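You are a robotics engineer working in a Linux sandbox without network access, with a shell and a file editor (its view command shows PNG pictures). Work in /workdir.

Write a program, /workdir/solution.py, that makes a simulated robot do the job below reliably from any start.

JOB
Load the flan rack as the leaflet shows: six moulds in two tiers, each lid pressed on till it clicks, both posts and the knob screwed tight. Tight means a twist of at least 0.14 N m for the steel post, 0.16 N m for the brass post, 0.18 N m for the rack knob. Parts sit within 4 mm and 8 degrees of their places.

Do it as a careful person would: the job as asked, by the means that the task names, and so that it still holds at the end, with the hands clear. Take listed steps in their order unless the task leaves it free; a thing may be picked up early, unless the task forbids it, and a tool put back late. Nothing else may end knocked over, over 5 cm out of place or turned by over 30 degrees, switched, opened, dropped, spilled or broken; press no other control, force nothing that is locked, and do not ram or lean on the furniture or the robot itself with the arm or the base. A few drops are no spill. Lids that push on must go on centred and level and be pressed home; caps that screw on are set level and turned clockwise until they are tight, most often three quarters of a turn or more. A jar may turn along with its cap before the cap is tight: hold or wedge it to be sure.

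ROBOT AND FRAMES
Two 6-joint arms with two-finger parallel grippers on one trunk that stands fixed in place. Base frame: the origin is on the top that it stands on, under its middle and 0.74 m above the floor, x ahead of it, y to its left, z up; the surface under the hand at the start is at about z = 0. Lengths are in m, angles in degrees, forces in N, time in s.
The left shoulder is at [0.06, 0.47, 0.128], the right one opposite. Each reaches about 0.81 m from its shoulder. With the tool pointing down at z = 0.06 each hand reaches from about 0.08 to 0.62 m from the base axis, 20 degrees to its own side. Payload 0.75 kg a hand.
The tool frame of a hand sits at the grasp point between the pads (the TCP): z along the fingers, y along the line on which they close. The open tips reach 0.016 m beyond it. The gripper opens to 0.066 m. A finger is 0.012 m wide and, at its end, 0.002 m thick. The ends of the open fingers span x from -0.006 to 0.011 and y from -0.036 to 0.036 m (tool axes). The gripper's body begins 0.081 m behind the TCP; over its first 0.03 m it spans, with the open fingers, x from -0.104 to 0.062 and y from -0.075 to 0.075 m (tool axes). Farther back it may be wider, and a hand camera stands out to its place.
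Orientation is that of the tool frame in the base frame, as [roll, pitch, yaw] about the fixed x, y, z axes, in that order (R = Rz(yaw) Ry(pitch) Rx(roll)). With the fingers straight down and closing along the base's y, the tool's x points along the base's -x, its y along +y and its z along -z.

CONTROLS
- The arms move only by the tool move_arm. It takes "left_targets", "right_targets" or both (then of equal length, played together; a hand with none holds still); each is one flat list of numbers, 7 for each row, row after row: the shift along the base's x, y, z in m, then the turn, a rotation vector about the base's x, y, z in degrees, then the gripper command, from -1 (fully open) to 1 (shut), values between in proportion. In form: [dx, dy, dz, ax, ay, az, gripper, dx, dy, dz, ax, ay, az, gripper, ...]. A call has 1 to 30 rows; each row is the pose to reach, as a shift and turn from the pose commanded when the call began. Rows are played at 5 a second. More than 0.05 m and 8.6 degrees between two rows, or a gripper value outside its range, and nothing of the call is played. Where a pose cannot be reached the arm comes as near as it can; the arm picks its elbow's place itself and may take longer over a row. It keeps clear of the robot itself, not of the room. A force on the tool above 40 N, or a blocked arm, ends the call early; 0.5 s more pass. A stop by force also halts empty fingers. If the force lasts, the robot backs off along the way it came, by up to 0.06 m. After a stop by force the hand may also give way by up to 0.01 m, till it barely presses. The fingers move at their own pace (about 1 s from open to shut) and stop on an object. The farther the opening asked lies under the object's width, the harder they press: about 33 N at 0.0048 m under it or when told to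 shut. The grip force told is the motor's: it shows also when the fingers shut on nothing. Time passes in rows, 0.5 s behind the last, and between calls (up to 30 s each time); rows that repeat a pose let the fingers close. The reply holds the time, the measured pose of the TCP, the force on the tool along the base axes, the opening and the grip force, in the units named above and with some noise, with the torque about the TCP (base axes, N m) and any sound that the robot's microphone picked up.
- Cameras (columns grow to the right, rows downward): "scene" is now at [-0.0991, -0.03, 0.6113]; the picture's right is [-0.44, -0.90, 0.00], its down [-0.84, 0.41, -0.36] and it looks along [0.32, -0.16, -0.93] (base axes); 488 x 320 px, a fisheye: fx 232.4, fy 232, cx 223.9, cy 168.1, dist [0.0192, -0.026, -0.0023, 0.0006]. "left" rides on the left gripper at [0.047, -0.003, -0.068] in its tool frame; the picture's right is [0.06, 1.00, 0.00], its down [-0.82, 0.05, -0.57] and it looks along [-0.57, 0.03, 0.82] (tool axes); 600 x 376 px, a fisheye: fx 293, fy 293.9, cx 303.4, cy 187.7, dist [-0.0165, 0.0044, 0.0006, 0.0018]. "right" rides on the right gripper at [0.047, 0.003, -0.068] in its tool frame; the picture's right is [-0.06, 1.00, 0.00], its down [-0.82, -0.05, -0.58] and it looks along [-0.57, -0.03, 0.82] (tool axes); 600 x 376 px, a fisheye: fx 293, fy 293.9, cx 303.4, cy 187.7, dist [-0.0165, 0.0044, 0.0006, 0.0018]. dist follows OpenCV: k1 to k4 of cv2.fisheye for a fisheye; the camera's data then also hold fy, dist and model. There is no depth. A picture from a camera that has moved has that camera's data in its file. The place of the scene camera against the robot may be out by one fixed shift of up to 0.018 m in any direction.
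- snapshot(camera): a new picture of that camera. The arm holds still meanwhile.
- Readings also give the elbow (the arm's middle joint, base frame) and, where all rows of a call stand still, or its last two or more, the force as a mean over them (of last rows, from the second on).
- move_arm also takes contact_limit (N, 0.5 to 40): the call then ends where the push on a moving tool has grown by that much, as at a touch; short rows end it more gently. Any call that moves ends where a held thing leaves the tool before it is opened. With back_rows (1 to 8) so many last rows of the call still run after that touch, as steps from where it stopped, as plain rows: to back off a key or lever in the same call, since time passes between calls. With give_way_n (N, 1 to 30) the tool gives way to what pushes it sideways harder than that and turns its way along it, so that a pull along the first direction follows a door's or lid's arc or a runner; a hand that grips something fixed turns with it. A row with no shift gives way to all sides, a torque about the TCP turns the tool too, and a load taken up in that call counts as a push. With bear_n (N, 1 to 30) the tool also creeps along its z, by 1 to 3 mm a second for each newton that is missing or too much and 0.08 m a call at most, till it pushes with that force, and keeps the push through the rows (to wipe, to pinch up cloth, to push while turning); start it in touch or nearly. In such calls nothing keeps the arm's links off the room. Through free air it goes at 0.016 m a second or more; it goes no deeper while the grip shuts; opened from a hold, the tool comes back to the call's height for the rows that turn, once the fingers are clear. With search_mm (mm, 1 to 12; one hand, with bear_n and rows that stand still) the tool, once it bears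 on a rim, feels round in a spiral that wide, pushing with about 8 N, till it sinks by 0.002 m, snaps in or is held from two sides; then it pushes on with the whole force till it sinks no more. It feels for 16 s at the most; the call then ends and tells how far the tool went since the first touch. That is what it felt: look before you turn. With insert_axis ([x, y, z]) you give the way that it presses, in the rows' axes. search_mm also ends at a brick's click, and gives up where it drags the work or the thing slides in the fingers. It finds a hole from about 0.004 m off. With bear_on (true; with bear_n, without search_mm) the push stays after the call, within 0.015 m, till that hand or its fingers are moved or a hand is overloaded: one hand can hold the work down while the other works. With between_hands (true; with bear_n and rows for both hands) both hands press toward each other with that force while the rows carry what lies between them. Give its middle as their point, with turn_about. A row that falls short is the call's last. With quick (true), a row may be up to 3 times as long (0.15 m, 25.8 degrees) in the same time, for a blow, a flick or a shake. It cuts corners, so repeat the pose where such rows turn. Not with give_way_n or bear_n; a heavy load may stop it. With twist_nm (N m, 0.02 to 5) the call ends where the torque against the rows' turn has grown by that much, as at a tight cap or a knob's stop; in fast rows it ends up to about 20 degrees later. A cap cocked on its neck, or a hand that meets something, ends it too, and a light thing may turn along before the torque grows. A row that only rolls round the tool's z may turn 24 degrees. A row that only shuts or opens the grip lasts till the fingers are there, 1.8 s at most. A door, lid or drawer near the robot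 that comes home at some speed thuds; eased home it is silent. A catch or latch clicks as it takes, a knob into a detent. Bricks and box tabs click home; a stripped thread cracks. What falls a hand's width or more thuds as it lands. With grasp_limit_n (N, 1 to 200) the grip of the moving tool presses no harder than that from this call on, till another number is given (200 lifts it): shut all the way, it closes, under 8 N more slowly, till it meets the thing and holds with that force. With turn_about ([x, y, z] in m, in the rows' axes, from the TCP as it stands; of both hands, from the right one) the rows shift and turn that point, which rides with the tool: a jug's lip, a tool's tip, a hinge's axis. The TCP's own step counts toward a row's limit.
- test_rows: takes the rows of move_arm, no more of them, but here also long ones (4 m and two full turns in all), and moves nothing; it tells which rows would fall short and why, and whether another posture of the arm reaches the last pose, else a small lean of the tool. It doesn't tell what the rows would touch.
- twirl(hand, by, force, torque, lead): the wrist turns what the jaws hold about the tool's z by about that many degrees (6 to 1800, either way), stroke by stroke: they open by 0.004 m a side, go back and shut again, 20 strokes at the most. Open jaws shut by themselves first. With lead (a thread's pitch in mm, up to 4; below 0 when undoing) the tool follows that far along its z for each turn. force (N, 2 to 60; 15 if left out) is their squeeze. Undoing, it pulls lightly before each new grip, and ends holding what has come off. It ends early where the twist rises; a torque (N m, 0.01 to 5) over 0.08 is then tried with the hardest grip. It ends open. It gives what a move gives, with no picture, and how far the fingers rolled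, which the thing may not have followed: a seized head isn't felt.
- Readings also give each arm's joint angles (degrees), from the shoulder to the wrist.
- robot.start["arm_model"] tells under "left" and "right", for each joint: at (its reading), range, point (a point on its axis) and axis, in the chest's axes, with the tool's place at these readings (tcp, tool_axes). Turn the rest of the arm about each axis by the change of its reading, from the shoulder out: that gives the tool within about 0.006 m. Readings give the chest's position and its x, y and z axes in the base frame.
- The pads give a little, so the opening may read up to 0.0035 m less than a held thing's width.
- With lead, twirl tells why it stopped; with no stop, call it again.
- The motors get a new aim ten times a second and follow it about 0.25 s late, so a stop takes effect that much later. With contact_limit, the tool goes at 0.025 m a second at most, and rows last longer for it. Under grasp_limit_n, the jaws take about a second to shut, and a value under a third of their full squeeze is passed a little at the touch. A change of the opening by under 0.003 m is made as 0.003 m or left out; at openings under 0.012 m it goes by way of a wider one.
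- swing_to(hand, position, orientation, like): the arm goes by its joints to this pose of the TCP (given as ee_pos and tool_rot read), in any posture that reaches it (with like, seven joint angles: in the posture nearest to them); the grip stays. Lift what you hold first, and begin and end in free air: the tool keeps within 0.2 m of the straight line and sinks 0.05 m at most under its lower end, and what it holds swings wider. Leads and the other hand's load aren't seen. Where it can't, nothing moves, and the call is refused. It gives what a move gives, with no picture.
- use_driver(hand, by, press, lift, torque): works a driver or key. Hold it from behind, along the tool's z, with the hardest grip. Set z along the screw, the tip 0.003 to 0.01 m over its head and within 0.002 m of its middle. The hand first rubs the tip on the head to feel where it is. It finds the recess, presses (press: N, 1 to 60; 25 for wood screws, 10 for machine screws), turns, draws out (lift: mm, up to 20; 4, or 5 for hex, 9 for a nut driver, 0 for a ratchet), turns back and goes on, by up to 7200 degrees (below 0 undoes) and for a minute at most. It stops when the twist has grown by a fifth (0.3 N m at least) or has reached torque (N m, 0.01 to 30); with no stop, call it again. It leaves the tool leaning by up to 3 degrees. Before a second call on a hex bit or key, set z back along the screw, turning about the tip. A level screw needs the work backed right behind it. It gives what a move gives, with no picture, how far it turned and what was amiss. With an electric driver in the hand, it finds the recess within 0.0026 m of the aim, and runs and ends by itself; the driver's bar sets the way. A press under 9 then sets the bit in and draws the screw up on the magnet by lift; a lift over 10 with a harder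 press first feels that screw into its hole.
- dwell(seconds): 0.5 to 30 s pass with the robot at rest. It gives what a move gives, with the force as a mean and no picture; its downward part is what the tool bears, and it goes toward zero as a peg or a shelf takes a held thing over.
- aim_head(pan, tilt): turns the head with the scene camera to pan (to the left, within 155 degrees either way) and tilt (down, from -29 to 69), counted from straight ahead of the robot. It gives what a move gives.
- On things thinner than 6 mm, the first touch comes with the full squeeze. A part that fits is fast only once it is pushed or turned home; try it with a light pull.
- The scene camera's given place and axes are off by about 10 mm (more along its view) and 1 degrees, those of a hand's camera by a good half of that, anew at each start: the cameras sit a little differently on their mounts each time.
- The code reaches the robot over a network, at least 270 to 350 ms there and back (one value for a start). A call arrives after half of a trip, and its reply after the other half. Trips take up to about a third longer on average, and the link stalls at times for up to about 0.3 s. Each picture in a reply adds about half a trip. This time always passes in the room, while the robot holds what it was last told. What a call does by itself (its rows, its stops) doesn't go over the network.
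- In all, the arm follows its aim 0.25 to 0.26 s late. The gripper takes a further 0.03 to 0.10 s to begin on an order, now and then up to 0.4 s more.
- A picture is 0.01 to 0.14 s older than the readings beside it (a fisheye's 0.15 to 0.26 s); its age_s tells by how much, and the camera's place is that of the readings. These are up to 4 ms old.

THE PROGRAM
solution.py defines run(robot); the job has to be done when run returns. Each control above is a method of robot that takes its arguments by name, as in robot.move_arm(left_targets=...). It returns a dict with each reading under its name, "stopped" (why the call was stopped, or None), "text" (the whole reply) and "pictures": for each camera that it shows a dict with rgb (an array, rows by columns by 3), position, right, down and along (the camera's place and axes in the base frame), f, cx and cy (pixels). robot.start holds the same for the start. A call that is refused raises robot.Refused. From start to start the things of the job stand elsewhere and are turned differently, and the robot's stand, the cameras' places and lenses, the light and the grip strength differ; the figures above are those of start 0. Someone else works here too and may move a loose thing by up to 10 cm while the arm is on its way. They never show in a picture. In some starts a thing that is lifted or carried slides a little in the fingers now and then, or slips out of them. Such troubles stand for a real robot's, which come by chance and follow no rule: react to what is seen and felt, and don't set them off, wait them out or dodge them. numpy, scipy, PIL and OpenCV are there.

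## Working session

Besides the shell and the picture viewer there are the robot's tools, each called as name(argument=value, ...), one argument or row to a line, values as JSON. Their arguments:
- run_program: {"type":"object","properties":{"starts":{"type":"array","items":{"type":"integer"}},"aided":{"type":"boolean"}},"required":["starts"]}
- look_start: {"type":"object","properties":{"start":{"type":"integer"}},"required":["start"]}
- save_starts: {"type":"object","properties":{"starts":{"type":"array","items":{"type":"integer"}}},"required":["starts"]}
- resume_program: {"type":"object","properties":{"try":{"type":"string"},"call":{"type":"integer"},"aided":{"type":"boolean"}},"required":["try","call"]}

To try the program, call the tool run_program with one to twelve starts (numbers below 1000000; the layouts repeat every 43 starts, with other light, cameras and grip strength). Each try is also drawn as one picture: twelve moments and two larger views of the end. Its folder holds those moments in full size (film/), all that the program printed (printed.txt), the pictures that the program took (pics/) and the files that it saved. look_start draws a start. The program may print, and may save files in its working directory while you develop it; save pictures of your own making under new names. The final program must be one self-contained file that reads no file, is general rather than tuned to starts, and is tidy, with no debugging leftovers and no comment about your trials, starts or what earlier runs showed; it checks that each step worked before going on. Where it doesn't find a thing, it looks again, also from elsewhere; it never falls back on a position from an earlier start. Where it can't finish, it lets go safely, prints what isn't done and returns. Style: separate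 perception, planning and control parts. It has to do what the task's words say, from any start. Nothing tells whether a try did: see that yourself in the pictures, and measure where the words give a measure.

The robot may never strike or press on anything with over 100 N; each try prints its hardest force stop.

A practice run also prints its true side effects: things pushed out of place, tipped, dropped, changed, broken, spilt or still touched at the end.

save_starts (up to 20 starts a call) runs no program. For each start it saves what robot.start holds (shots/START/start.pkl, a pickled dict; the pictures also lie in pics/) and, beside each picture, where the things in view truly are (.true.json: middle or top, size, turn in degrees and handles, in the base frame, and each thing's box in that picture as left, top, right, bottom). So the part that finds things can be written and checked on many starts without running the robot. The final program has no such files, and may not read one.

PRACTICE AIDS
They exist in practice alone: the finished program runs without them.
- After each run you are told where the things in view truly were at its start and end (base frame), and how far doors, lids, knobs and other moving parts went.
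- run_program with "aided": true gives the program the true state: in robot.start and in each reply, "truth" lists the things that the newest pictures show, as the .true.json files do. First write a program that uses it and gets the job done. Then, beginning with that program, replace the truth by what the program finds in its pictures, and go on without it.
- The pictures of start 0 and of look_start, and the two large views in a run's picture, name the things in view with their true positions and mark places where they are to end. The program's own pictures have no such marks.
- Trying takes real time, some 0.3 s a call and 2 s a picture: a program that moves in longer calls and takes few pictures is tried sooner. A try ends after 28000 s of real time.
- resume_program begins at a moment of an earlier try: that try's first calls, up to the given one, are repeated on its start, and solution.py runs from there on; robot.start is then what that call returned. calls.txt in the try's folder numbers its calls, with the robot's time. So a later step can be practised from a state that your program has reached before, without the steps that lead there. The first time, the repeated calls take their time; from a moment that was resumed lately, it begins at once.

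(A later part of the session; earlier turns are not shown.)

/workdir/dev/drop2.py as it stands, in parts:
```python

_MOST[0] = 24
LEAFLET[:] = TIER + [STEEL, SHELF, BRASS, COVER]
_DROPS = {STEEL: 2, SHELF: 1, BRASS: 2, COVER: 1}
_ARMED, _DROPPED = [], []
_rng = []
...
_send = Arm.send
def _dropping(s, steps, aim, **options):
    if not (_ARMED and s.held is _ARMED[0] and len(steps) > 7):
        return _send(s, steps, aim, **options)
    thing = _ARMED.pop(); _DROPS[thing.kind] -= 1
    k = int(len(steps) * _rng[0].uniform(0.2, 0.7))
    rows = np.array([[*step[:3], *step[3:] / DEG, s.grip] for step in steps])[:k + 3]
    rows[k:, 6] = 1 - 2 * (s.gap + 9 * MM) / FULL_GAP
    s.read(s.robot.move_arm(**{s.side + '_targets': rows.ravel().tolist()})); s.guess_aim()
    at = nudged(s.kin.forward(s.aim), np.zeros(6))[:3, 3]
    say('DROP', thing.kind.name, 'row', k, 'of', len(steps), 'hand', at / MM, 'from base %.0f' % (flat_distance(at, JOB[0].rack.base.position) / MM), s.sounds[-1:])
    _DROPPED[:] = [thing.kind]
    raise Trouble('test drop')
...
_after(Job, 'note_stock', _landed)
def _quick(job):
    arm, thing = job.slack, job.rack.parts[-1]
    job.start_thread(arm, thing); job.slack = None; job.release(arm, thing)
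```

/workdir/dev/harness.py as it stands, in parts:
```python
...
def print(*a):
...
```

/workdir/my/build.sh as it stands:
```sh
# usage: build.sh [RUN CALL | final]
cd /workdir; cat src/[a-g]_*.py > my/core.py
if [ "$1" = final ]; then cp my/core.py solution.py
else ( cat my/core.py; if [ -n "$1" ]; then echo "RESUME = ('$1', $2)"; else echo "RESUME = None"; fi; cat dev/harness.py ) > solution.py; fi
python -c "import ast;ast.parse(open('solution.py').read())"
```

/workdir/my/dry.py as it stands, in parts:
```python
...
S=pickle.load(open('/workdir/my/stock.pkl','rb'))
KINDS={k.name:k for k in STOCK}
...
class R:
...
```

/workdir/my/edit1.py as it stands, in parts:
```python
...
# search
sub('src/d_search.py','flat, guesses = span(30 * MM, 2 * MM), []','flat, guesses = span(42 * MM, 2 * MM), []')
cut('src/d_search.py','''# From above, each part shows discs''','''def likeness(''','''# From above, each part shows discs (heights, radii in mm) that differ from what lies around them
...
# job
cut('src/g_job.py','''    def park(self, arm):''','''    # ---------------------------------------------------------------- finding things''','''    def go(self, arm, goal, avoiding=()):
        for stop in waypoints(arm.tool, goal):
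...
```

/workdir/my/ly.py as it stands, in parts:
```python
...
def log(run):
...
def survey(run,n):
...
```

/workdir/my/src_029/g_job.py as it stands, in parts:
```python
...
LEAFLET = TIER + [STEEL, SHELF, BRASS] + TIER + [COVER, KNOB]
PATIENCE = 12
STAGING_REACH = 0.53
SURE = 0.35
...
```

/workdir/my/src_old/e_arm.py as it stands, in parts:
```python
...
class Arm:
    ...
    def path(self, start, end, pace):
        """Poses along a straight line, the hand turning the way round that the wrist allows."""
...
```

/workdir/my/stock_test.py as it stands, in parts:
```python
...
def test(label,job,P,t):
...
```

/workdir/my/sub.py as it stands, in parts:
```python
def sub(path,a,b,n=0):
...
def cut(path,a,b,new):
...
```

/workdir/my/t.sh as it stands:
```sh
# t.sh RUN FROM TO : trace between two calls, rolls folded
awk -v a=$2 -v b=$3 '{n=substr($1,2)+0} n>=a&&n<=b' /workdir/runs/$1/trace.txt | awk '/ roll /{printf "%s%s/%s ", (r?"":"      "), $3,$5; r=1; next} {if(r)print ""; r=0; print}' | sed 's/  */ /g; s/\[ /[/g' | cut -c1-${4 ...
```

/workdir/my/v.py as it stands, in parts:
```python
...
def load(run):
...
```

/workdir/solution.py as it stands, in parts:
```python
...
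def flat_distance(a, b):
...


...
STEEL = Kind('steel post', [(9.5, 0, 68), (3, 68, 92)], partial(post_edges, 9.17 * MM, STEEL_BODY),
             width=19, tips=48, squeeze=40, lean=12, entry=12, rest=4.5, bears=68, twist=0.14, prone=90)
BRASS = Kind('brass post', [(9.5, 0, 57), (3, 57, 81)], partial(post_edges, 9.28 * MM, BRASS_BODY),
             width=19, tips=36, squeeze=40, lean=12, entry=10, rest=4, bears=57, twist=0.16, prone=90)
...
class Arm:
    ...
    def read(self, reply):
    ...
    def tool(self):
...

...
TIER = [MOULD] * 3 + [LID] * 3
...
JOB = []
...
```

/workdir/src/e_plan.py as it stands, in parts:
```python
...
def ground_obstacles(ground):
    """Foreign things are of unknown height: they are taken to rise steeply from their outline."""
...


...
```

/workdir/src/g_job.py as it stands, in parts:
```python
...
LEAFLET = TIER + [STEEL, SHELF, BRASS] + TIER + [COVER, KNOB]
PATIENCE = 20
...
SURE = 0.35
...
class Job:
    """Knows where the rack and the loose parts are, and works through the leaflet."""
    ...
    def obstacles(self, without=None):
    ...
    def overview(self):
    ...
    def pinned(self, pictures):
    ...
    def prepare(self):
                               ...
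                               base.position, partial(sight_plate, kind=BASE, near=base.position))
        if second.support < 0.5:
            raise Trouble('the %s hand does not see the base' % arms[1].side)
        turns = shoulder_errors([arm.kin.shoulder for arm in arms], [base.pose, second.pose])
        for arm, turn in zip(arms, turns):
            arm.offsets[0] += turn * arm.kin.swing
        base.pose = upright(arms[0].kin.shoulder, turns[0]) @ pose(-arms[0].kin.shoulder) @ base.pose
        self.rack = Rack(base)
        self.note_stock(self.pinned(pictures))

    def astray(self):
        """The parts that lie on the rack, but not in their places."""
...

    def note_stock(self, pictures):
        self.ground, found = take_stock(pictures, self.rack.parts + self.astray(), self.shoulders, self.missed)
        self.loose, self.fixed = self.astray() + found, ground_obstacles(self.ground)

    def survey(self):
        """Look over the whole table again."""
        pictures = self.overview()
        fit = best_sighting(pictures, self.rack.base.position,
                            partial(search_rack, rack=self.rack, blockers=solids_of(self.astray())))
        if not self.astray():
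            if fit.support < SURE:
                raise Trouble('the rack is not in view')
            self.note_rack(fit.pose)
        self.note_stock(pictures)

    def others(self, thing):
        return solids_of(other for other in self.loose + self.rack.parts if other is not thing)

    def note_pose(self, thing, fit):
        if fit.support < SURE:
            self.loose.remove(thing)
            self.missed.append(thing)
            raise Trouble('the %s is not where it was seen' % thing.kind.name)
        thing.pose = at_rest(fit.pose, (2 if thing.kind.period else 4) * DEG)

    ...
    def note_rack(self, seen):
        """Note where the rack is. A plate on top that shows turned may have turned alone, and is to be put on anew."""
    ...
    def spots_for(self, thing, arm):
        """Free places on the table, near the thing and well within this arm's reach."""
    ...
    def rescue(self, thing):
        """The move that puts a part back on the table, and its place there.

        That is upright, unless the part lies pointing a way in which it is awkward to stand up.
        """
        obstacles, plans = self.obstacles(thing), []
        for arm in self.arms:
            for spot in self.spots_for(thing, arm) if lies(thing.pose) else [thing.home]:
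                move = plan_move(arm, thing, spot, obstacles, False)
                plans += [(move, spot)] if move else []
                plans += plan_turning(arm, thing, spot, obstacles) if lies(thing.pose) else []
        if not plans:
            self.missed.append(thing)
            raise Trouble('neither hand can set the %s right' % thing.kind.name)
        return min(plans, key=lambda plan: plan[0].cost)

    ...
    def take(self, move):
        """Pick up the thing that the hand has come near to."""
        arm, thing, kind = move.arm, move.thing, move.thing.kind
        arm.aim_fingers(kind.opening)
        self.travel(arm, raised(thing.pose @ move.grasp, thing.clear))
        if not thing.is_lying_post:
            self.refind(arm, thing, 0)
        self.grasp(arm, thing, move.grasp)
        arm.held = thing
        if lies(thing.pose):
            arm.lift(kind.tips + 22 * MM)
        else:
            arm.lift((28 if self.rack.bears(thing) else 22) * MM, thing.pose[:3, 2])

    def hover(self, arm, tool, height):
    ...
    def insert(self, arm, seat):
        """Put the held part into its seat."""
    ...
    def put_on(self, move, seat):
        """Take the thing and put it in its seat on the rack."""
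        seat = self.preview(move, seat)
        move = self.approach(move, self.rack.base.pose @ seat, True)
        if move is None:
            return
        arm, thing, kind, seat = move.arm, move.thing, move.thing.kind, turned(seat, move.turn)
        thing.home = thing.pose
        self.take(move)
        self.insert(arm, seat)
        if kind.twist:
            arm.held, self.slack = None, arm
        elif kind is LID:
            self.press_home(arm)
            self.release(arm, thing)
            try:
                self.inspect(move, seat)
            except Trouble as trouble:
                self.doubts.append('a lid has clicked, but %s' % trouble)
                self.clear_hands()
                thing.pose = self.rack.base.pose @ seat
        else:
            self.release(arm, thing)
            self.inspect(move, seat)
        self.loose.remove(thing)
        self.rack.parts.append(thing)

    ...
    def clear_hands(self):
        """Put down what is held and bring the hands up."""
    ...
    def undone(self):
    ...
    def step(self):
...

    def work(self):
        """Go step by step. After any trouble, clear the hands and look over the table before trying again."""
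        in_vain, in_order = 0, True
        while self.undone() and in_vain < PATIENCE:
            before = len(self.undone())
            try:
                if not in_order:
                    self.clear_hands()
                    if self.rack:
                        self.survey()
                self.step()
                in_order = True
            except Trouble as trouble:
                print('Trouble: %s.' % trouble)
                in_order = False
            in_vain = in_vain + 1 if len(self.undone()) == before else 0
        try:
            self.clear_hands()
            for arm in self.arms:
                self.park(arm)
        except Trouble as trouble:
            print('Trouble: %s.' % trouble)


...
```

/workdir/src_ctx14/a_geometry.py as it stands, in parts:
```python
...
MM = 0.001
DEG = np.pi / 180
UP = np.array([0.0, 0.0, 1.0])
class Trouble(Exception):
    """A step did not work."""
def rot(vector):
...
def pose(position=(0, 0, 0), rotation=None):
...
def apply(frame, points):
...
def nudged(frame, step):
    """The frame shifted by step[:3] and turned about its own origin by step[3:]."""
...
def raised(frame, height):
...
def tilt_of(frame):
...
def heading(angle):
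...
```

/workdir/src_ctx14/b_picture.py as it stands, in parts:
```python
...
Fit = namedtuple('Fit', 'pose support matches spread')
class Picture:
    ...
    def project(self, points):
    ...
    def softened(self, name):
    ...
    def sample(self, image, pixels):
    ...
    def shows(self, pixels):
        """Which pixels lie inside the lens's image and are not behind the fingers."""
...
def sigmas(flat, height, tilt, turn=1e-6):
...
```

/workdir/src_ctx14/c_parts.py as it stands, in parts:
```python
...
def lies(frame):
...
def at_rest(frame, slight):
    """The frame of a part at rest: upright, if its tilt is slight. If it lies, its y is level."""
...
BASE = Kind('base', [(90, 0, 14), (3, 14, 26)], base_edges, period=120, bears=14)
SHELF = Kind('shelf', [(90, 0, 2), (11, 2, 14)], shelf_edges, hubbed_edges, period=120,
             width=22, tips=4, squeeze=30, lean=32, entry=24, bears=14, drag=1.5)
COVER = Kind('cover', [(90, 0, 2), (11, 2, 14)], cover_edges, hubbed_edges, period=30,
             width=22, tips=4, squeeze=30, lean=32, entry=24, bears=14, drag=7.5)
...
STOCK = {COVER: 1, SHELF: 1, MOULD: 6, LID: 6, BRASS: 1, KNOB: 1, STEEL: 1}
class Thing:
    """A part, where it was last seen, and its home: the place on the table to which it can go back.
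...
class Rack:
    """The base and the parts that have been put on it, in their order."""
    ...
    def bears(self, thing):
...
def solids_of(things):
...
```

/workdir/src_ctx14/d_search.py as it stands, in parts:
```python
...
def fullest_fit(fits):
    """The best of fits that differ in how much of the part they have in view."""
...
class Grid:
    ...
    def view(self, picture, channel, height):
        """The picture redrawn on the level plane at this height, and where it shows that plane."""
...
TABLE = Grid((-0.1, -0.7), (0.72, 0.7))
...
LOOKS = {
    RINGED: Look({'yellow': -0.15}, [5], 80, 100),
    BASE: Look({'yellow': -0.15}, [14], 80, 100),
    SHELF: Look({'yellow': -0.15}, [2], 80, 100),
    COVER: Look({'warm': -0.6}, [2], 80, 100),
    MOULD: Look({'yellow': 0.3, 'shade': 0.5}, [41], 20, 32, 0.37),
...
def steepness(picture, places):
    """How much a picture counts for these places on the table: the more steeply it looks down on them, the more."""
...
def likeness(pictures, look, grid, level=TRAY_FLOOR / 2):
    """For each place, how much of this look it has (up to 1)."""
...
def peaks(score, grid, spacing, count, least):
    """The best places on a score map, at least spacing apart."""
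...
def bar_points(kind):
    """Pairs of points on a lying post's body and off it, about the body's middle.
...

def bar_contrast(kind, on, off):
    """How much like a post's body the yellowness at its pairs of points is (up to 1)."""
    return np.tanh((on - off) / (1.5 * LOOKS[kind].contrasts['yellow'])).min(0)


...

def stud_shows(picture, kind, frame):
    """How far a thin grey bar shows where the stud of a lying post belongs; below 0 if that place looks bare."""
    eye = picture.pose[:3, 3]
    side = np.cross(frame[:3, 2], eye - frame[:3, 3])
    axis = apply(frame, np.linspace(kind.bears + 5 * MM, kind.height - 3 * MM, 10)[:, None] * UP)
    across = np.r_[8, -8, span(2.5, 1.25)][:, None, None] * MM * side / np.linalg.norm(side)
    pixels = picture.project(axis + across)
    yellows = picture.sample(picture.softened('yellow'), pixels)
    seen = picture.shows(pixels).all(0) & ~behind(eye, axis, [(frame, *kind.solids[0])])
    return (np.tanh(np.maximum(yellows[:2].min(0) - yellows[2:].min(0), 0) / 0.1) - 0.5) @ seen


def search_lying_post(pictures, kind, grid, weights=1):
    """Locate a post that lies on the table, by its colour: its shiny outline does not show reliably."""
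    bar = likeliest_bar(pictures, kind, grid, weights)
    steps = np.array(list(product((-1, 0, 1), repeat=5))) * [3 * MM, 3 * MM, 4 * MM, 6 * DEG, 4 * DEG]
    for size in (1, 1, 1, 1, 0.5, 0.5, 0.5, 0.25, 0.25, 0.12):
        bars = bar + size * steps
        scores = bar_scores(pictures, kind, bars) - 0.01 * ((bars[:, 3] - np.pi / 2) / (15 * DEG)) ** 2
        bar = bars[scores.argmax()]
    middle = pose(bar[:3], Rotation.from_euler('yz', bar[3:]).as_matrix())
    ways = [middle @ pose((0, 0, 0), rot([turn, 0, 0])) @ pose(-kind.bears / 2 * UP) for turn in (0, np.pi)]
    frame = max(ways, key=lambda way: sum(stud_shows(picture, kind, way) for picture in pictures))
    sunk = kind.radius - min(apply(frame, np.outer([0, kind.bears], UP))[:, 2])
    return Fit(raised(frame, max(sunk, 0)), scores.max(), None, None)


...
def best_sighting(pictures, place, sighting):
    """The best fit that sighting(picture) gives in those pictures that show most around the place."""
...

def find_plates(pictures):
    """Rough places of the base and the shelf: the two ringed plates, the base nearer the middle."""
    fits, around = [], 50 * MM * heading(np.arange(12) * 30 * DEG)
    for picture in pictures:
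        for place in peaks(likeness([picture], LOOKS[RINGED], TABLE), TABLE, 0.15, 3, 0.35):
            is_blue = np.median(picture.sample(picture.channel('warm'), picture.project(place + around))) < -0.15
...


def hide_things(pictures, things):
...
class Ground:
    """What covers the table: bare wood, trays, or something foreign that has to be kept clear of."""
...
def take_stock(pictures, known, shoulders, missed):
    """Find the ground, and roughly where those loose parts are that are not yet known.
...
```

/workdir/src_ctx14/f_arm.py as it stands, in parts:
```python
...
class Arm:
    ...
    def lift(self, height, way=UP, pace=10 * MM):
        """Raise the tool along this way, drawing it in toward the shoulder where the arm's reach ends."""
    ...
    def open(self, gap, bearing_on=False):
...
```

```bash
cd /workdir; python - <<'E'
import sys; sys.path.insert(0,'my')
from sub import *
D='src/d_search.py'
cut(D,'def bar_contrast(','def stud_shows','''def rim_points(kind):
    """Pairs of points inside a plate's rim and outside it, indexed like those of a post."""
    ways, margins = heading(np.arange(24) * 15 * DEG).reshape(2, -1, 1, 3), np.array([[4], [11], [22]]) * MM
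    return np.reshape([(kind.radius + side * margins) * ways for side in (-1, 1)], (2, 2, -1, 3))


def pair_contrast(kind, on, off):
    """How much like the part the colour at its pairs of points is (up to 1)."""
    (contrast,) = LOOKS[kind].contrasts.values()
    return np.tanh((on - off) / (1.5 * contrast)).min(0)


def colour_scores(pictures, kind, pairs, frames):
    """How well the part's colour shows in each of the trial frames, which lie near the middle one."""
    (channel,) = LOOKS[kind].contrasts
    points = np.einsum('bij,ospj->ospbi', frames[:, :3, :3], pairs) + frames[:, :3, 3]
    total, count, middle = 0, 1, len(frames) // 2
    for picture in pictures:
        counts = picture.shows(picture.project(points[..., middle, :])).all((0, 1))
        if counts.any():
            counts = counts * steepness(picture, frames[middle, :3, 3])
            total += counts @ pair_contrast(kind, *picture.sample(picture.softened(channel), picture.project(points)))
            count += counts.sum()
    return total / count


def fit_colour(pictures, kind, pairs, frame, stride):
    """Shift and tip the frame, by ever smaller parts of the stride, to where the part's colour shows best."""
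    steps = np.array(list(product((-1, 0, 1), repeat=5))) * stride
    for size in (1, 1, 1, 1, 0.5, 0.5, 0.5, 0.25, 0.25, 0.12):
        frames = np.array([nudged(frame, np.r_[step[:3], frame[:3, :2] @ step[3:]]) for step in size * steps])
        unlikely = 0.15 * (np.arccos(np.clip(frames[:, 2, 2], -1, 1)) - kind.prone) ** 2
        scores = colour_scores(pictures, kind, pairs, frames) - unlikely
        frame = frames[scores.argmax()]
    return Fit(frame, scores.max(), None, None)


def likeliest_bar(pictures, kind, grid, weights):
    """Where on the grid a post most likely lies: the frame of its body's middle."""
    total, count, height = 0, 0, 16 * MM
    for picture in pictures:
        yellow, seen = grid.view(picture, 'yellow', height)
        counts = seen * steepness(picture, grid.points)
        total, count = total + counts * yellow, count + counts
    plan = np.pad((total / np.where(count > 0, count, np.nan)).astype(np.float32), 25, constant_values=np.nan)
    ways, scores = [rot(way * UP) @ rot([0, np.pi / 2, 0]) for way in np.arange(30) * 6 * DEG], []
    for way in ways:
        yellows = np.apply_along_axis(partial(grid.shifted, plan), 3, bar_points(kind) @ way.T)
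        scores.append(np.nan_to_num(pair_contrast(kind, *yellows)).mean(0) * weights)
    best, row, column = np.unravel_index(np.argmax(scores), np.shape(scores))
    return pose(grid.points[row, column] + (height - 3 * MM) * UP, ways[best])


''')
cut(D,'''    bar = likeliest_bar(pictures, kind, grid, weights)''','''    frame = max(ways''','''    fit = fit_colour(pictures, kind, bar_points(kind), likeliest_bar(pictures, kind, grid, weights),
                     [3 * MM, 3 * MM, 4 * MM, 4 * DEG, 6 * DEG])
    ways = [fit.pose @ pose((0, 0, 0), rot([turn, 0, 0])) @ pose(-kind.bears / 2 * UP) for turn in (0, np.pi)]
''')
sub(D,'''    return Fit(raised(frame, max(sunk, 0)), scores.max(), None, None)
''','''    return fit._replace(pose=raised(at_rest(frame, 0), max(sunk, 0)))
''')
sub(D,'''def find_plates(pictures):''','''def search_propped_plate(pictures, kind):
    """Locate a plate that has fallen on other things, so that it lies higher than the table and aslant."""
    look, fits = LOOKS[kind]._replace(inside=60, outside=108), [Fit(np.eye(4), 0, 0, None)]
    for height in np.arange(20, 180, 30) * MM:
        for place in peaks(likeness(pictures, look, TABLE, height), TABLE, 0.1, 2, 0.2):
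            rough = fit_colour(pictures, kind, rim_points(kind), pose(place + height * UP), [8 * MM] * 3 + [9 * DEG] * 2)
            if rough.support > 0.1:
                fits.append(best_sighting(pictures, place, partial(
                    with_pattern, kind=kind, frame=rough.pose, sigma=sigmas(5 * MM, 5 * MM, 4 * DEG, 4 * DEG),
                    reaches=(8, 6, 4, 3, 2))))
    return fullest_fit(fits)


def find_plates(pictures):''')
E
sh my/build.sh; cat > my/prop.py <<'E'
from ly import *
import time
def true(run,n,name):
    L,C=log(run)
    for k in range(n,0,-1):
        for t in ((C.get(k) or {}).get('r') or {}).get('truth') or []:
            if t['name']==name: return t
_f,_b=core.fit_colour,core.best_sighting
def fc(P,k,pairs,frame,s):
    r=_f(P,k,pairs,frame,s); print('   from',frame[:3,3]/MM,'to',r.pose[:3,3]/MM,'tilt %.0f score %.2f'%(tilt_of(r.pose)/DEG,r.support)); return r
def bs(*a):
    r=_b(*a); print('      ->',r.pose[:3,3]/MM,'tilt %.0f sup %.2f n %d'%(tilt_of(r.pose)/DEG,r.support,r.matches)); return r
if __name__=='__main__':
  if sys.argv[1]=='v': core.fit_colour,core.best_sighting=fc,bs
  for a in sys.argv[2:]:
    run,n,k=a.split(','); n=int(n); kind=dict(s=SHELF,c=COVER)[k]
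    job,P,_=survey(run,n); t=true(run,n,'rack '+kind.name); t0=time.process_time()
    r=search_propped_plate(P,kind)
    print(run,n,'true',np.array(t['centre'])/MM,t['tilt'],'found',apply(r.pose,7*MM*UP)/MM,'tilt %.0f sup %.2f n %d  %.0fs'%(tilt_of(r.pose)/DEG,r.support,r.matches,time.process_time()-t0),flush=True)
E
cd my; timeout 500 python prop.py v 036_start100,769,s 021_start14,590,s 036_start100,769,c
```

```text
   from [ 410. -418.   20.] to [ 405. -428.    5.] tilt 1 score 0.97
      -> [ 403.  -426.5    5. ] tilt 0 sup 0.43 n 171
   from [ 228.  104.   20.] to [ 216.  107.   30.] tilt 17 score 0.69
      -> [ 218.1  106.4   27.9] tilt 19 sup 0.85 n 408
   from [364. -60.  50.] to [369. -68.  32.] tilt 6 score 0.52
      -> [374.4 -68.6  25.8] tilt 11 sup 0.27 n 101
   from [ 362. -412.   50.] to [ 405. -428.    5.] tilt 1 score 0.97
      -> [ 403.  -426.5    5. ] tilt 0 sup 0.43 n 171
   from [ 218.  124.   80.] to [ 219.  107.   31.] tilt 11 score 0.67
      -> [ 218.1  106.3   28. ] tilt 19 sup 0.85 n 409
   from [338. -86.  80.] to [370. -63.  37.] tilt 9 score 0.55
      -> [369.9 -62.1  38.6] tilt 9 sup 0.18 n 88
   from [ 206.  132.  110.] to [ 217.  109.   61.] tilt 9 score 0.42
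      -> [ 215.1  106.3   29. ] tilt 20 sup 0.67 n 229
   from [326. -82. 110.] to [354. -86.  61.] tilt 22 score 0.32
      -> [356.8 -88.9  64.2] tilt 19 sup 0.18 n 69
   from [358. -70. 140.] to [345. -57. 145.] tilt 24 score 0.07
   from [ 252. -426.  140.] to [ 238. -401.  143.] tilt 16 score 0.27
      -> [ 233.9 -390.4  151.2] tilt 17 sup 0.14 n 53
   from [ 348. -208.  170.] to [ 348. -206.  174.] tilt 8 score 0.17
      -> [ 349.6 -207.2  172.5] tilt 6 sup 0.15 n 69
   from [262. -44. 170.] to [256. -42. 192.] tilt 13 score 0.36
      -> [255.1 -41.3 192.1] tilt 15 sup 0.15 n 46
036_start100 769 true [ 210.  110.   35.] 19 found [ 215.9  106.9   34.6] tilt 19 sup 0.85 n 409  13s
   from [ 376. -418.   20.] to [ 405. -429.    7.] tilt 0 score 0.97
      -> [ 402.2 -426.5    6.6] tilt 1 sup 0.39 n 185
   from [218. -50.  20.] to [235. -51.  14.] tilt 9 score 0.61
      -> [242.6 -53.5   9.7] tilt 7 sup 0.84 n 403
   from [ 374. -408.   50.] to [ 403. -428.    7.] tilt 1 score 0.98
      -> [ 402.4 -426.5    5.8] tilt 0 sup 0.42 n 176
   from [216. -48.  50.] to [236. -51.  14.] tilt 9 score 0.60
      -> [242.6 -53.5   9.7] tilt 7 sup 0.83 n 398
   from [ 384. -390.   80.] to [ 394. -425.   31.] tilt 8 score 0.67
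      -> [ 402.3 -426.5    5.9] tilt 0 sup 0.42 n 179
   from [   4. -408.   80.] to [ -11. -415.   97.] tilt 17 score 0.24
      -> [ -11.6 -413.7   96.7] tilt 18 sup 0.25 n 27
   from [  54. -408.  110.] to [  61. -426.  115.] tilt 18 score 0.45
      -> [  60.6 -431.   101.3] tilt 22 sup 0.19 n 70
   from [  80.  414.  110.] to [  68.  420.  125.] tilt 16 score 0.42
      -> [  66.2  422.5  120.2] tilt 14 sup 0.17 n 67
   from [ 232. -418.  140.] to [ 254. -381.  155.] tilt 13 score 0.10
   from [ 330. -454.  140.] to [ 330. -443.  146.] tilt 15 score 0.16
      -> [ 330.1 -442.5  143.6] tilt 16 sup 0.18 n 73
   from [ 220. -450.  170.] to [ 236. -443.  179.] tilt 30 score 0.25
      -> [ 237.1 -445.7  176. ] tilt 32 sup 0.14 n 60
   from [240. -86. 170.] to [241. -91. 158.] tilt 19 score 0.25
      -> [243.5 -96.2 161.5] tilt 22 sup 0.36 n 34
021_start14 590 true [239. -50.  18.] 7 found [241.7 -53.7  16.6] tilt 7 sup 0.84 n 403  12s
   from [ 398. -428.   20.] to [ 404. -428.    7.] tilt 1 score 0.57
      -> [ 404.7 -427.2    3.2] tilt 0 sup 0.93 n 234
   from [ 226.  100.   20.] to [ 215.  105.   29.] tilt 16 score 0.17
      -> [ 218.4  107.8   28.6] tilt 19 sup 0.54 n 136
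   from [ 380. -422.   50.] to [ 404. -428.    7.] tilt 1 score 0.57
      -> [ 404.7 -427.2    3.2] tilt 0 sup 0.93 n 234
   from [ 518.  466.   50.] to [ 540.  473.   23.] tilt 9 score 0.06
   from [ 350. -424.   80.] to [ 383. -434.   39.] tilt 10 score 0.33
      -> [ 387.8 -434.1   27.5] tilt 6 sup 0.30 n 75
   from [ 220.  114.   80.] to [ 219.  106.   31.] tilt 9 score 0.16
      -> [ 218.5  107.8   28.8] tilt 19 sup 0.55 n 139
   from [ 276. -430.  110.] to [ 286. -406.  127.] tilt 9 score 0.14
      -> [ 285.2 -406.1  125.3] tilt 5 sup 0.13 n 29
   from [ 362. -378.  110.] to [ 381. -360.   84.] tilt 16 score 0.13
      -> [ 372.4 -362.3   89.5] tilt 25 sup 0.17 n 44
   from [ 228. -396.  140.] to [ 233. -397.  155.] tilt 3 score 0.13
      -> [ 235.6 -400.7  151.2] tilt 6 sup 0.14 n 24
   from [ 244.  140.  140.] to [ 252.  164.  138.] tilt 11 score 0.13
      -> [ 256.3  165.2  136.2] tilt 11 sup 0.21 n 24
   from [ 260.  230.  170.] to [ 263.  239.  170.] tilt 11 score 0.10
   from [ 308. -296.  170.] to [ 306. -306.  147.] tilt 12 score -0.01
036_start100 769 true [ 406. -422.   13.] 0 found [ 404.7 -427.2   10.2] tilt 0 sup 0.93 n 234  10s
```

```bash
cd /workdir; python - <<'E'
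import sys; sys.path.insert(0,'my')
from sub import *
J='src/g_job.py'
cut(J,'    def note_stock(self, pictures):','    def others(self','''    def note_stock(self, pictures):
        """Find the loose parts. A plate that is missing is looked for on top of the other things."""
        known = self.astray()
        self.ground, found = take_stock(self.pinned(pictures), self.rack.parts + known, self.shoulders, self.missed)
        for kind in {SHELF, COVER} - {thing.kind for thing in self.rack.parts + known + found}:
            hide_things(self.pinned(pictures), [thing for thing in found if thing.kind.period])
            fit = search_propped_plate(pictures, kind)
            if fit.support > 0.55:
                known.append(Thing(kind, fit.pose))
                self.ground, found = take_stock(pictures, self.rack.parts + known, self.shoulders, self.missed)
        self.loose, self.fixed = known + found, ground_obstacles(self.ground)

    def survey(self):
        """Look over the whole table again. The rack is taken to be where it was while a part lies across it."""
        pictures = self.overview()
        fit = best_sighting(pictures, self.rack.base.position,
                            partial(search_rack, rack=self.rack, blockers=solids_of(self.astray())))
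        if fit.support > SURE and not self.astray():
            self.note_rack(fit.pose)
        self.note_stock(pictures)
        if fit.support < SURE and not self.astray():
            raise Trouble('the rack is not in view')

''')
sub(J,'''        self.note_stock(self.pinned(pictures))
''','''        self.note_stock(pictures)
''')
sub(J,'''        obstacles, plans = self.obstacles(thing), []
        for arm in self.arms:
            for spot in self.spots_for(thing, arm) if lies(thing.pose) else [thing.home]:
''','''        obstacles, plans = self.obstacles(thing), []
        homeless = lies(thing.pose) or self.rack.bears(Thing(thing.kind, thing.home))
        for arm in self.arms:
            for spot in self.spots_for(thing, arm) if homeless else [thing.home]:
''')
sub(J,'''            arm.lift((28 if self.rack.bears(thing) else 22) * MM, thing.pose[:3, 2])
''','''            height = (28 if self.rack.bears(thing) else 22) * MM + kind.radius * np.sin(tilt_of(thing.pose))
            arm.lift(height, thing.pose[:3, 2])
''')
cut(J,'    def work(self):','''        try:
            self.clear_hands()
            for arm''','''    def work(self):
        """Go step by step. After any trouble, clear the hands and look over the table before trying again.

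        It is also looked over while parts are unaccounted for, since they might be in the way.
        """
        in_vain, fewest, in_order = 0, len(LEAFLET), True
        while self.undone() and in_vain < PATIENCE:
            try:
                if not in_order:
                    self.clear_hands()
                    if self.rack:
                        self.survey()
                self.step()
                in_order = self.slack or len(self.loose + self.rack.parts) > sum(STOCK.values())
            except Trouble as trouble:
                print('Trouble: %s.' % trouble)
                in_order = False
            left = len(self.undone())
            in_vain, fewest = (0, left) if left < fewest else (in_vain + 1, fewest)
''')
E
sh my/build.sh; cat > my/spots.py <<'E'
from dry import *
for s in S:
    R.start=pickle.load(open('/workdir/shots/%d/start.pkl'%s,'rb')); job=Job(R)
    b,g,L=S[s]; job.rack=Rack(Thing(BASE,b)); job.ground=Ground.__new__(Ground); job.ground.__dict__=g
    job.loose=[Thing(KINDS[n],p.copy()) for n,p in L if n!='shelf']; job.fixed=ground_obstacles(job.ground)
    t=Thing(SHELF,nudged(raised(b,.09),[.02,0,0,.3,0,0])); job.loose.append(t)
    print(s,[len(job.spots_for(t,a)) for a in job.arms],end=' ')
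    try: m,sp=job.rescue(t); print(m.arm.side,'%.0f'%m.cost,sp[:3,3]/MM)
    except Trouble as e: print(e)
E
cd my; python spots.py; (timeout 500 python stock_test.py a > sa.txt 2>&1; cat sa.txt)
```

```text
0 [6, 6] right 0 [ 144. -114.    0.]
2 [6, 6] right 1 [ 612. -402.    0.]
3 [6, 6] right 0 [ 614. -422.    0.]
4 [6, 6] right 0 [ 618. -470.    0.]
5 [6, 6] right 0 [ 610. -398.    0.]
7 [5, 5] right 1 [ 598. -468.    0.]
9 [6, 6] right 0 [ 608. -478.    0.]
11 [6, 6] right 0 [  96. -202.    0.]
12 [6, 6] right 2 [ 612. -500.    0.]
14 [6, 6] right 0 [ 180. -100.    0.]
16 [6, 6] right 0 [ 606. -462.    0.]
18 [6, 6] right 0 [ 604. -462.    0.]
01910 151 tilt  90 n 16 | brass 0.73 steel -0.02 err [-3.1 -1.1  0.7] tilt 91 ['steel 0.54'] 14s
01910 248 tilt   0 n 15 | brass 0.72 ['steel -0.02'] 14s
01911 232 tilt  90 n 16 | brass 0.71 steel -0.05 err [ 2.6  3.2 -0.4] tilt 89 ['steel 0.64'] 14s
02011 226 tilt  90 n 16 | brass 0.71 steel -0.06 err [ 6.6  2.7  0.5] tilt 90 ['steel 0.59'] 14s
02012 153 tilt  90 n 16 | brass 0.73 steel -0.11 err [-3.8 -2.6 -0.8] tilt 91 ['steel 0.61'] 13s
02946 312 tilt 106 n 11 | brass 0.74 steel 0.02 err [ 2.5 -6.5  1. ] tilt 107 ['steel 0.56'] 13s
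03446 459 tilt 106 n 11 | brass 0.74 steel 0.04 err [ 2.8  0.2  0.4] tilt 105 ['steel 0.56'] 13s
03446 608 tilt  90 n 11 | brass 0.73 steel -0.04 err [ 5.2  0.3  0.5] tilt 90 ['steel 0.78'] 13s
03547 289 tilt  90 n 11 | brass 0.75 steel -0.09 err [ 5.4 -0.2 -0.2] tilt 91 ['steel 0.59'] 13s
03547 389 tilt  90 n 11 | brass 0.75 steel -0.04 err [ 5.6 -0.2  0.5] tilt 90 ['steel 0.59'] 13s
03547 508 tilt  90 n 11 | brass 0.74 steel -0.08 err [ 0.1 -3.   1.9] tilt 95 ['steel 0.69'] 13s
03558 302 tilt  84 n 11 | brass 0.72 steel 0.10 err [ 0.5 -1.6 -0.7] tilt 84 ['steel 0.54'] 13s
03558 404 tilt  84 n 11 | brass 0.72 steel 0.03 err [ 1.5 -2.1 -0.5] tilt 86 ['steel 0.57'] 13s
03558 519 tilt  90 n 11 | brass 0.72 steel 0.58 err [42. -6. 37.] tilt 0 ['steel 0.01'] 14s
03558 597 tilt  90 n 11 | brass 0.71 steel -0.10 err [-1.7 -2.6  2.2] tilt 89 ['steel 0.67'] 13s
03562 310 tilt  90 n 11 | brass 0.71 steel -0.10 err [ 1.4 -1.4  2.5] tilt 92 ['steel 0.66'] 13s
03562 358 tilt  90 n 11 | brass 0.73 steel -0.12 err [ 1.5 -1.8  4.2] tilt 89 ['steel 0.65'] 13s
0224 481 tilt   0 n 10 | brass 0.74 [] 10s
0171 162 tilt   0 n 15 | brass 0.73 steel 0.73 err [-2.  4.  0.] tilt 0 [] 11s
0171 336 tilt   0 n 11 | brass 0.76 steel 0.78 err [ 0.  1.  0.] tilt 0 [] 11s
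0171 897 tilt   0 n 2 | [] 4s
03446 530 tilt   0 n 11 | brass 0.76 steel 0.72 err [ 7. -2.  0.] tilt 0 [] 11s
```

```bash
cd /workdir/my; cp core.py core_new.py; cat ../src_ctx14/[a-g]_*.py > core.py; python -c "
from stock_test import *
for run,n in [('035_start58',519),('019_start10',248),('035_start58',597)]: test('%s %d'%(run[:3]+run[9:],n),*survey(run,n))"; mv core_new.py core.py; cd ..; sh my/t.sh 035_start58 470 540 | grep -v "settle\| dip\|sight_rack\|stock" | head -20; python my/dry.py 0 4
```

```text
03558 519 tilt  90 n 11 | brass 0.72 steel 0.58 err [42. -6. 37.] tilt 0 ['steel 0.13'] 15s
01910 248 tilt   0 n 15 | brass 0.72 ['steel -0.02'] 14s
03558 597 tilt  90 n 11 | brass 0.71 steel -0.10 err [-1.7 -2.6  2.2] tilt 89 ['steel 0.67'] 13s
#470 sight steel post shot 470 sup 0.58 75 d [-6.8 -3.7 3.4] [-0. 0. -0.3]
#470 search_fallen steel post shot 470 sup 0.52 67 d [-44.8 -31.2 12.5] [-107. -34.6 -106.6]
#470 refound [-48.7 268.2 3.4] axis [81.2 58.4 -0.1] q [73.8 -33.3 165.9 55.2 46.6 -109.3] true [-66. 254.] z -3.0 tilt 90 yaw -54.0
#471 > move_arm stops so far: 1, the hardest at 44 N
#472 sight steel post shot 472 sup 0.40 46 d [-6.4 -3.6 -4.9] [-0.6 0.8 0.3]
#472 refound [-55.3 264.7 -1.5] axis [80.8 58.9 -1.7] q [85.3 -29.3 163.5 59.8 39.1 -104.9] true [-66. 254.] z -3.0 tilt 90 yaw -54.0
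#473 > move_arm stops so far: 1, the hardest at 44 N
#474 > move_arm stops so far: 1, the hardest at 44 N
#475 > move_arm stops so far: 2, the hardest at 49 N | stopped in row 6 (left hand): the force on the tool passed its limit at 49 N (the readings are from after the stop); the commanded pose is now th
#475 !! Trouble: the left arm was stopped: stopped in row 6 (left hand): the force on the tool passed its limit at 49 N (the readings are from after the stop); the commanded pose is now the measured o
#476 > swing_to stops so far: 2, the hardest at 49 N
#477 > move_arm stops so far: 2, the hardest at 49 N
#478 > move_arm stops so far: 2, the hardest at 49 N
#479 > move_arm stops so far: 2, the hardest at 49 N
#481 > move_arm stops so far: 2, the hardest at 49 N
#483 > move_arm stops so far: 2, the hardest at 49 N
#485 > move_arm stops so far: 2, the hardest at 49 N
#487 > move_arm stops so far: 2, the hardest at 49 N
#489 > move_arm stops so far: 2, the hardest at 49 N
#491 > move_arm stops so far: 2, the hardest at 49 N
0 cpu 11 t 839 moL*0/0 moR0/0 moL0/0 moL12/40 liR0/76 liR0/76 liR0/76 stL*0/0 stR0/38 shL12/48 brR0/0 moL*0/0 moR0/1 moL0/4 moL*0/0 moR0/0 liR0/76 liR0/79 liR0/87 coR0/5 knR0/0
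4 cpu 11 t 889 moR4/12 moR8/34 moL*0/0 moR0/0 liR0/76 liR0/76 liR0/76 stL*0/0 stR0/41 shL24/89 brR0/0 moL*0/0 moR0/2 moL*0/1 moR0/2 moL*8/24 moR0/1 liR0/76 liR0/80 liR0/82 coR0/5 knR0/0
```

```bash
cd /workdir; python - <<'E'
s=open('dev/drop2.py').read()
s=s.replace("LEAFLET[:] = TIER + [STEEL, SHELF, BRASS, COVER]\n","PATIENCE = 12\n").replace("_DROPS = {STEEL: 2, SHELF: 1, BRASS: 2, COVER: 1}","_DROPS = {SHELF: 3, COVER: 2}").replace("_MOST[0] = 24","_MOST[0] = 15")
s=s.replace("""    thing = _ARMED.pop(); _DROPS[thing.kind] -= 1
    k = int(len(steps) * _rng[0].uniform(0.2, 0.7))
""","""    away = np.array([flat_distance(s.tool[:3, 3] + step[:3], JOB[0].rack.base.position) for step in steps])
    want = _rng[0].uniform(0.05, 0.15)
    if away.min() > 0.04: return _send(s, steps, aim, **options)
    thing = _ARMED.pop(); _DROPS[thing.kind] -= 1
    k = max(int(np.argmax(away < want)) - 1, 0)
    steps = list(steps[:k + 1]) + [steps[k]] * 2
""")
s=s[:s.index("def _quick")]
open('dev/drop3.py','w').write(s)
E
sh my/build.sh; cat dev/drop3.py >> solution.py; python -c "import ast;ast.parse(open('solution.py').read())"; cat dev/drop3.py
```

```text
_MOST[0] = 15
PATIENCE = 12
_DROPS = {SHELF: 3, COVER: 2}
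_ARMED, _DROPPED = [], []
_rng = []
def _arm_drop(job, r, move):
    if not _rng: _rng.append(np.random.default_rng(int(abs(job.rack.base.position[0]) * 1e6)))
    if _DROPS.get(move.thing.kind) and not job.out_of_order(move.thing): _ARMED[:] = [move.thing]
_after(Job, 'take', _arm_drop)
_send = Arm.send
def _dropping(s, steps, aim, **options):
    if not (_ARMED and s.held is _ARMED[0] and len(steps) > 7):
        return _send(s, steps, aim, **options)
    away = np.array([flat_distance(s.tool[:3, 3] + step[:3], JOB[0].rack.base.position) for step in steps])
    want = _rng[0].uniform(0.05, 0.15)
    if away.min() > 0.04: return _send(s, steps, aim, **options)
    thing = _ARMED.pop(); _DROPS[thing.kind] -= 1
    k = max(int(np.argmax(away < want)) - 1, 0)
    steps = list(steps[:k + 1]) + [steps[k]] * 2
    rows = np.array([[*step[:3], *step[3:] / DEG, s.grip] for step in steps])[:k + 3]
    rows[k:, 6] = 1 - 2 * (s.gap + 9 * MM) / FULL_GAP
    s.read(s.robot.move_arm(**{s.side + '_targets': rows.ravel().tolist()})); s.guess_aim()
    at = nudged(s.kin.forward(s.aim), np.zeros(6))[:3, 3]
    say('DROP', thing.kind.name, 'row', k, 'of', len(steps), 'hand', at / MM, 'from base %.0f' % (flat_distance(at, JOB[0].rack.base.position) / MM), s.sounds[-1:])
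    _DROPPED[:] = [thing.kind]
    raise Trouble('test drop')
Arm.send = _dropping
_SEEN = {}
def _remember(s, p):
    for t in REC.truth: _SEEN[t['name']] = (REC.n, t)
_after(Arm, 'look', _remember)
def _landed(job, r, pictures):
    if _DROPPED:
        kind = _DROPPED.pop(); n, t = _SEEN.get(_TRUE.get(kind.name, kind.name), (0, None)); b = _SEEN['flan rack base'][1]
        say('LANDED', kind.name, 'seen', n, t and (np.array(t['centre']) / MM, 'tilt', t['tilt'], 'from base %.0f' % (flat_distance(t['centre'], b['centre']) / MM)), 'base', np.array(b['centre']) / MM, b['yaw'],
            'believed', [x.position / MM for x in job.loose if x.kind is kind])
_after(Job, 'note_stock', _landed)
```

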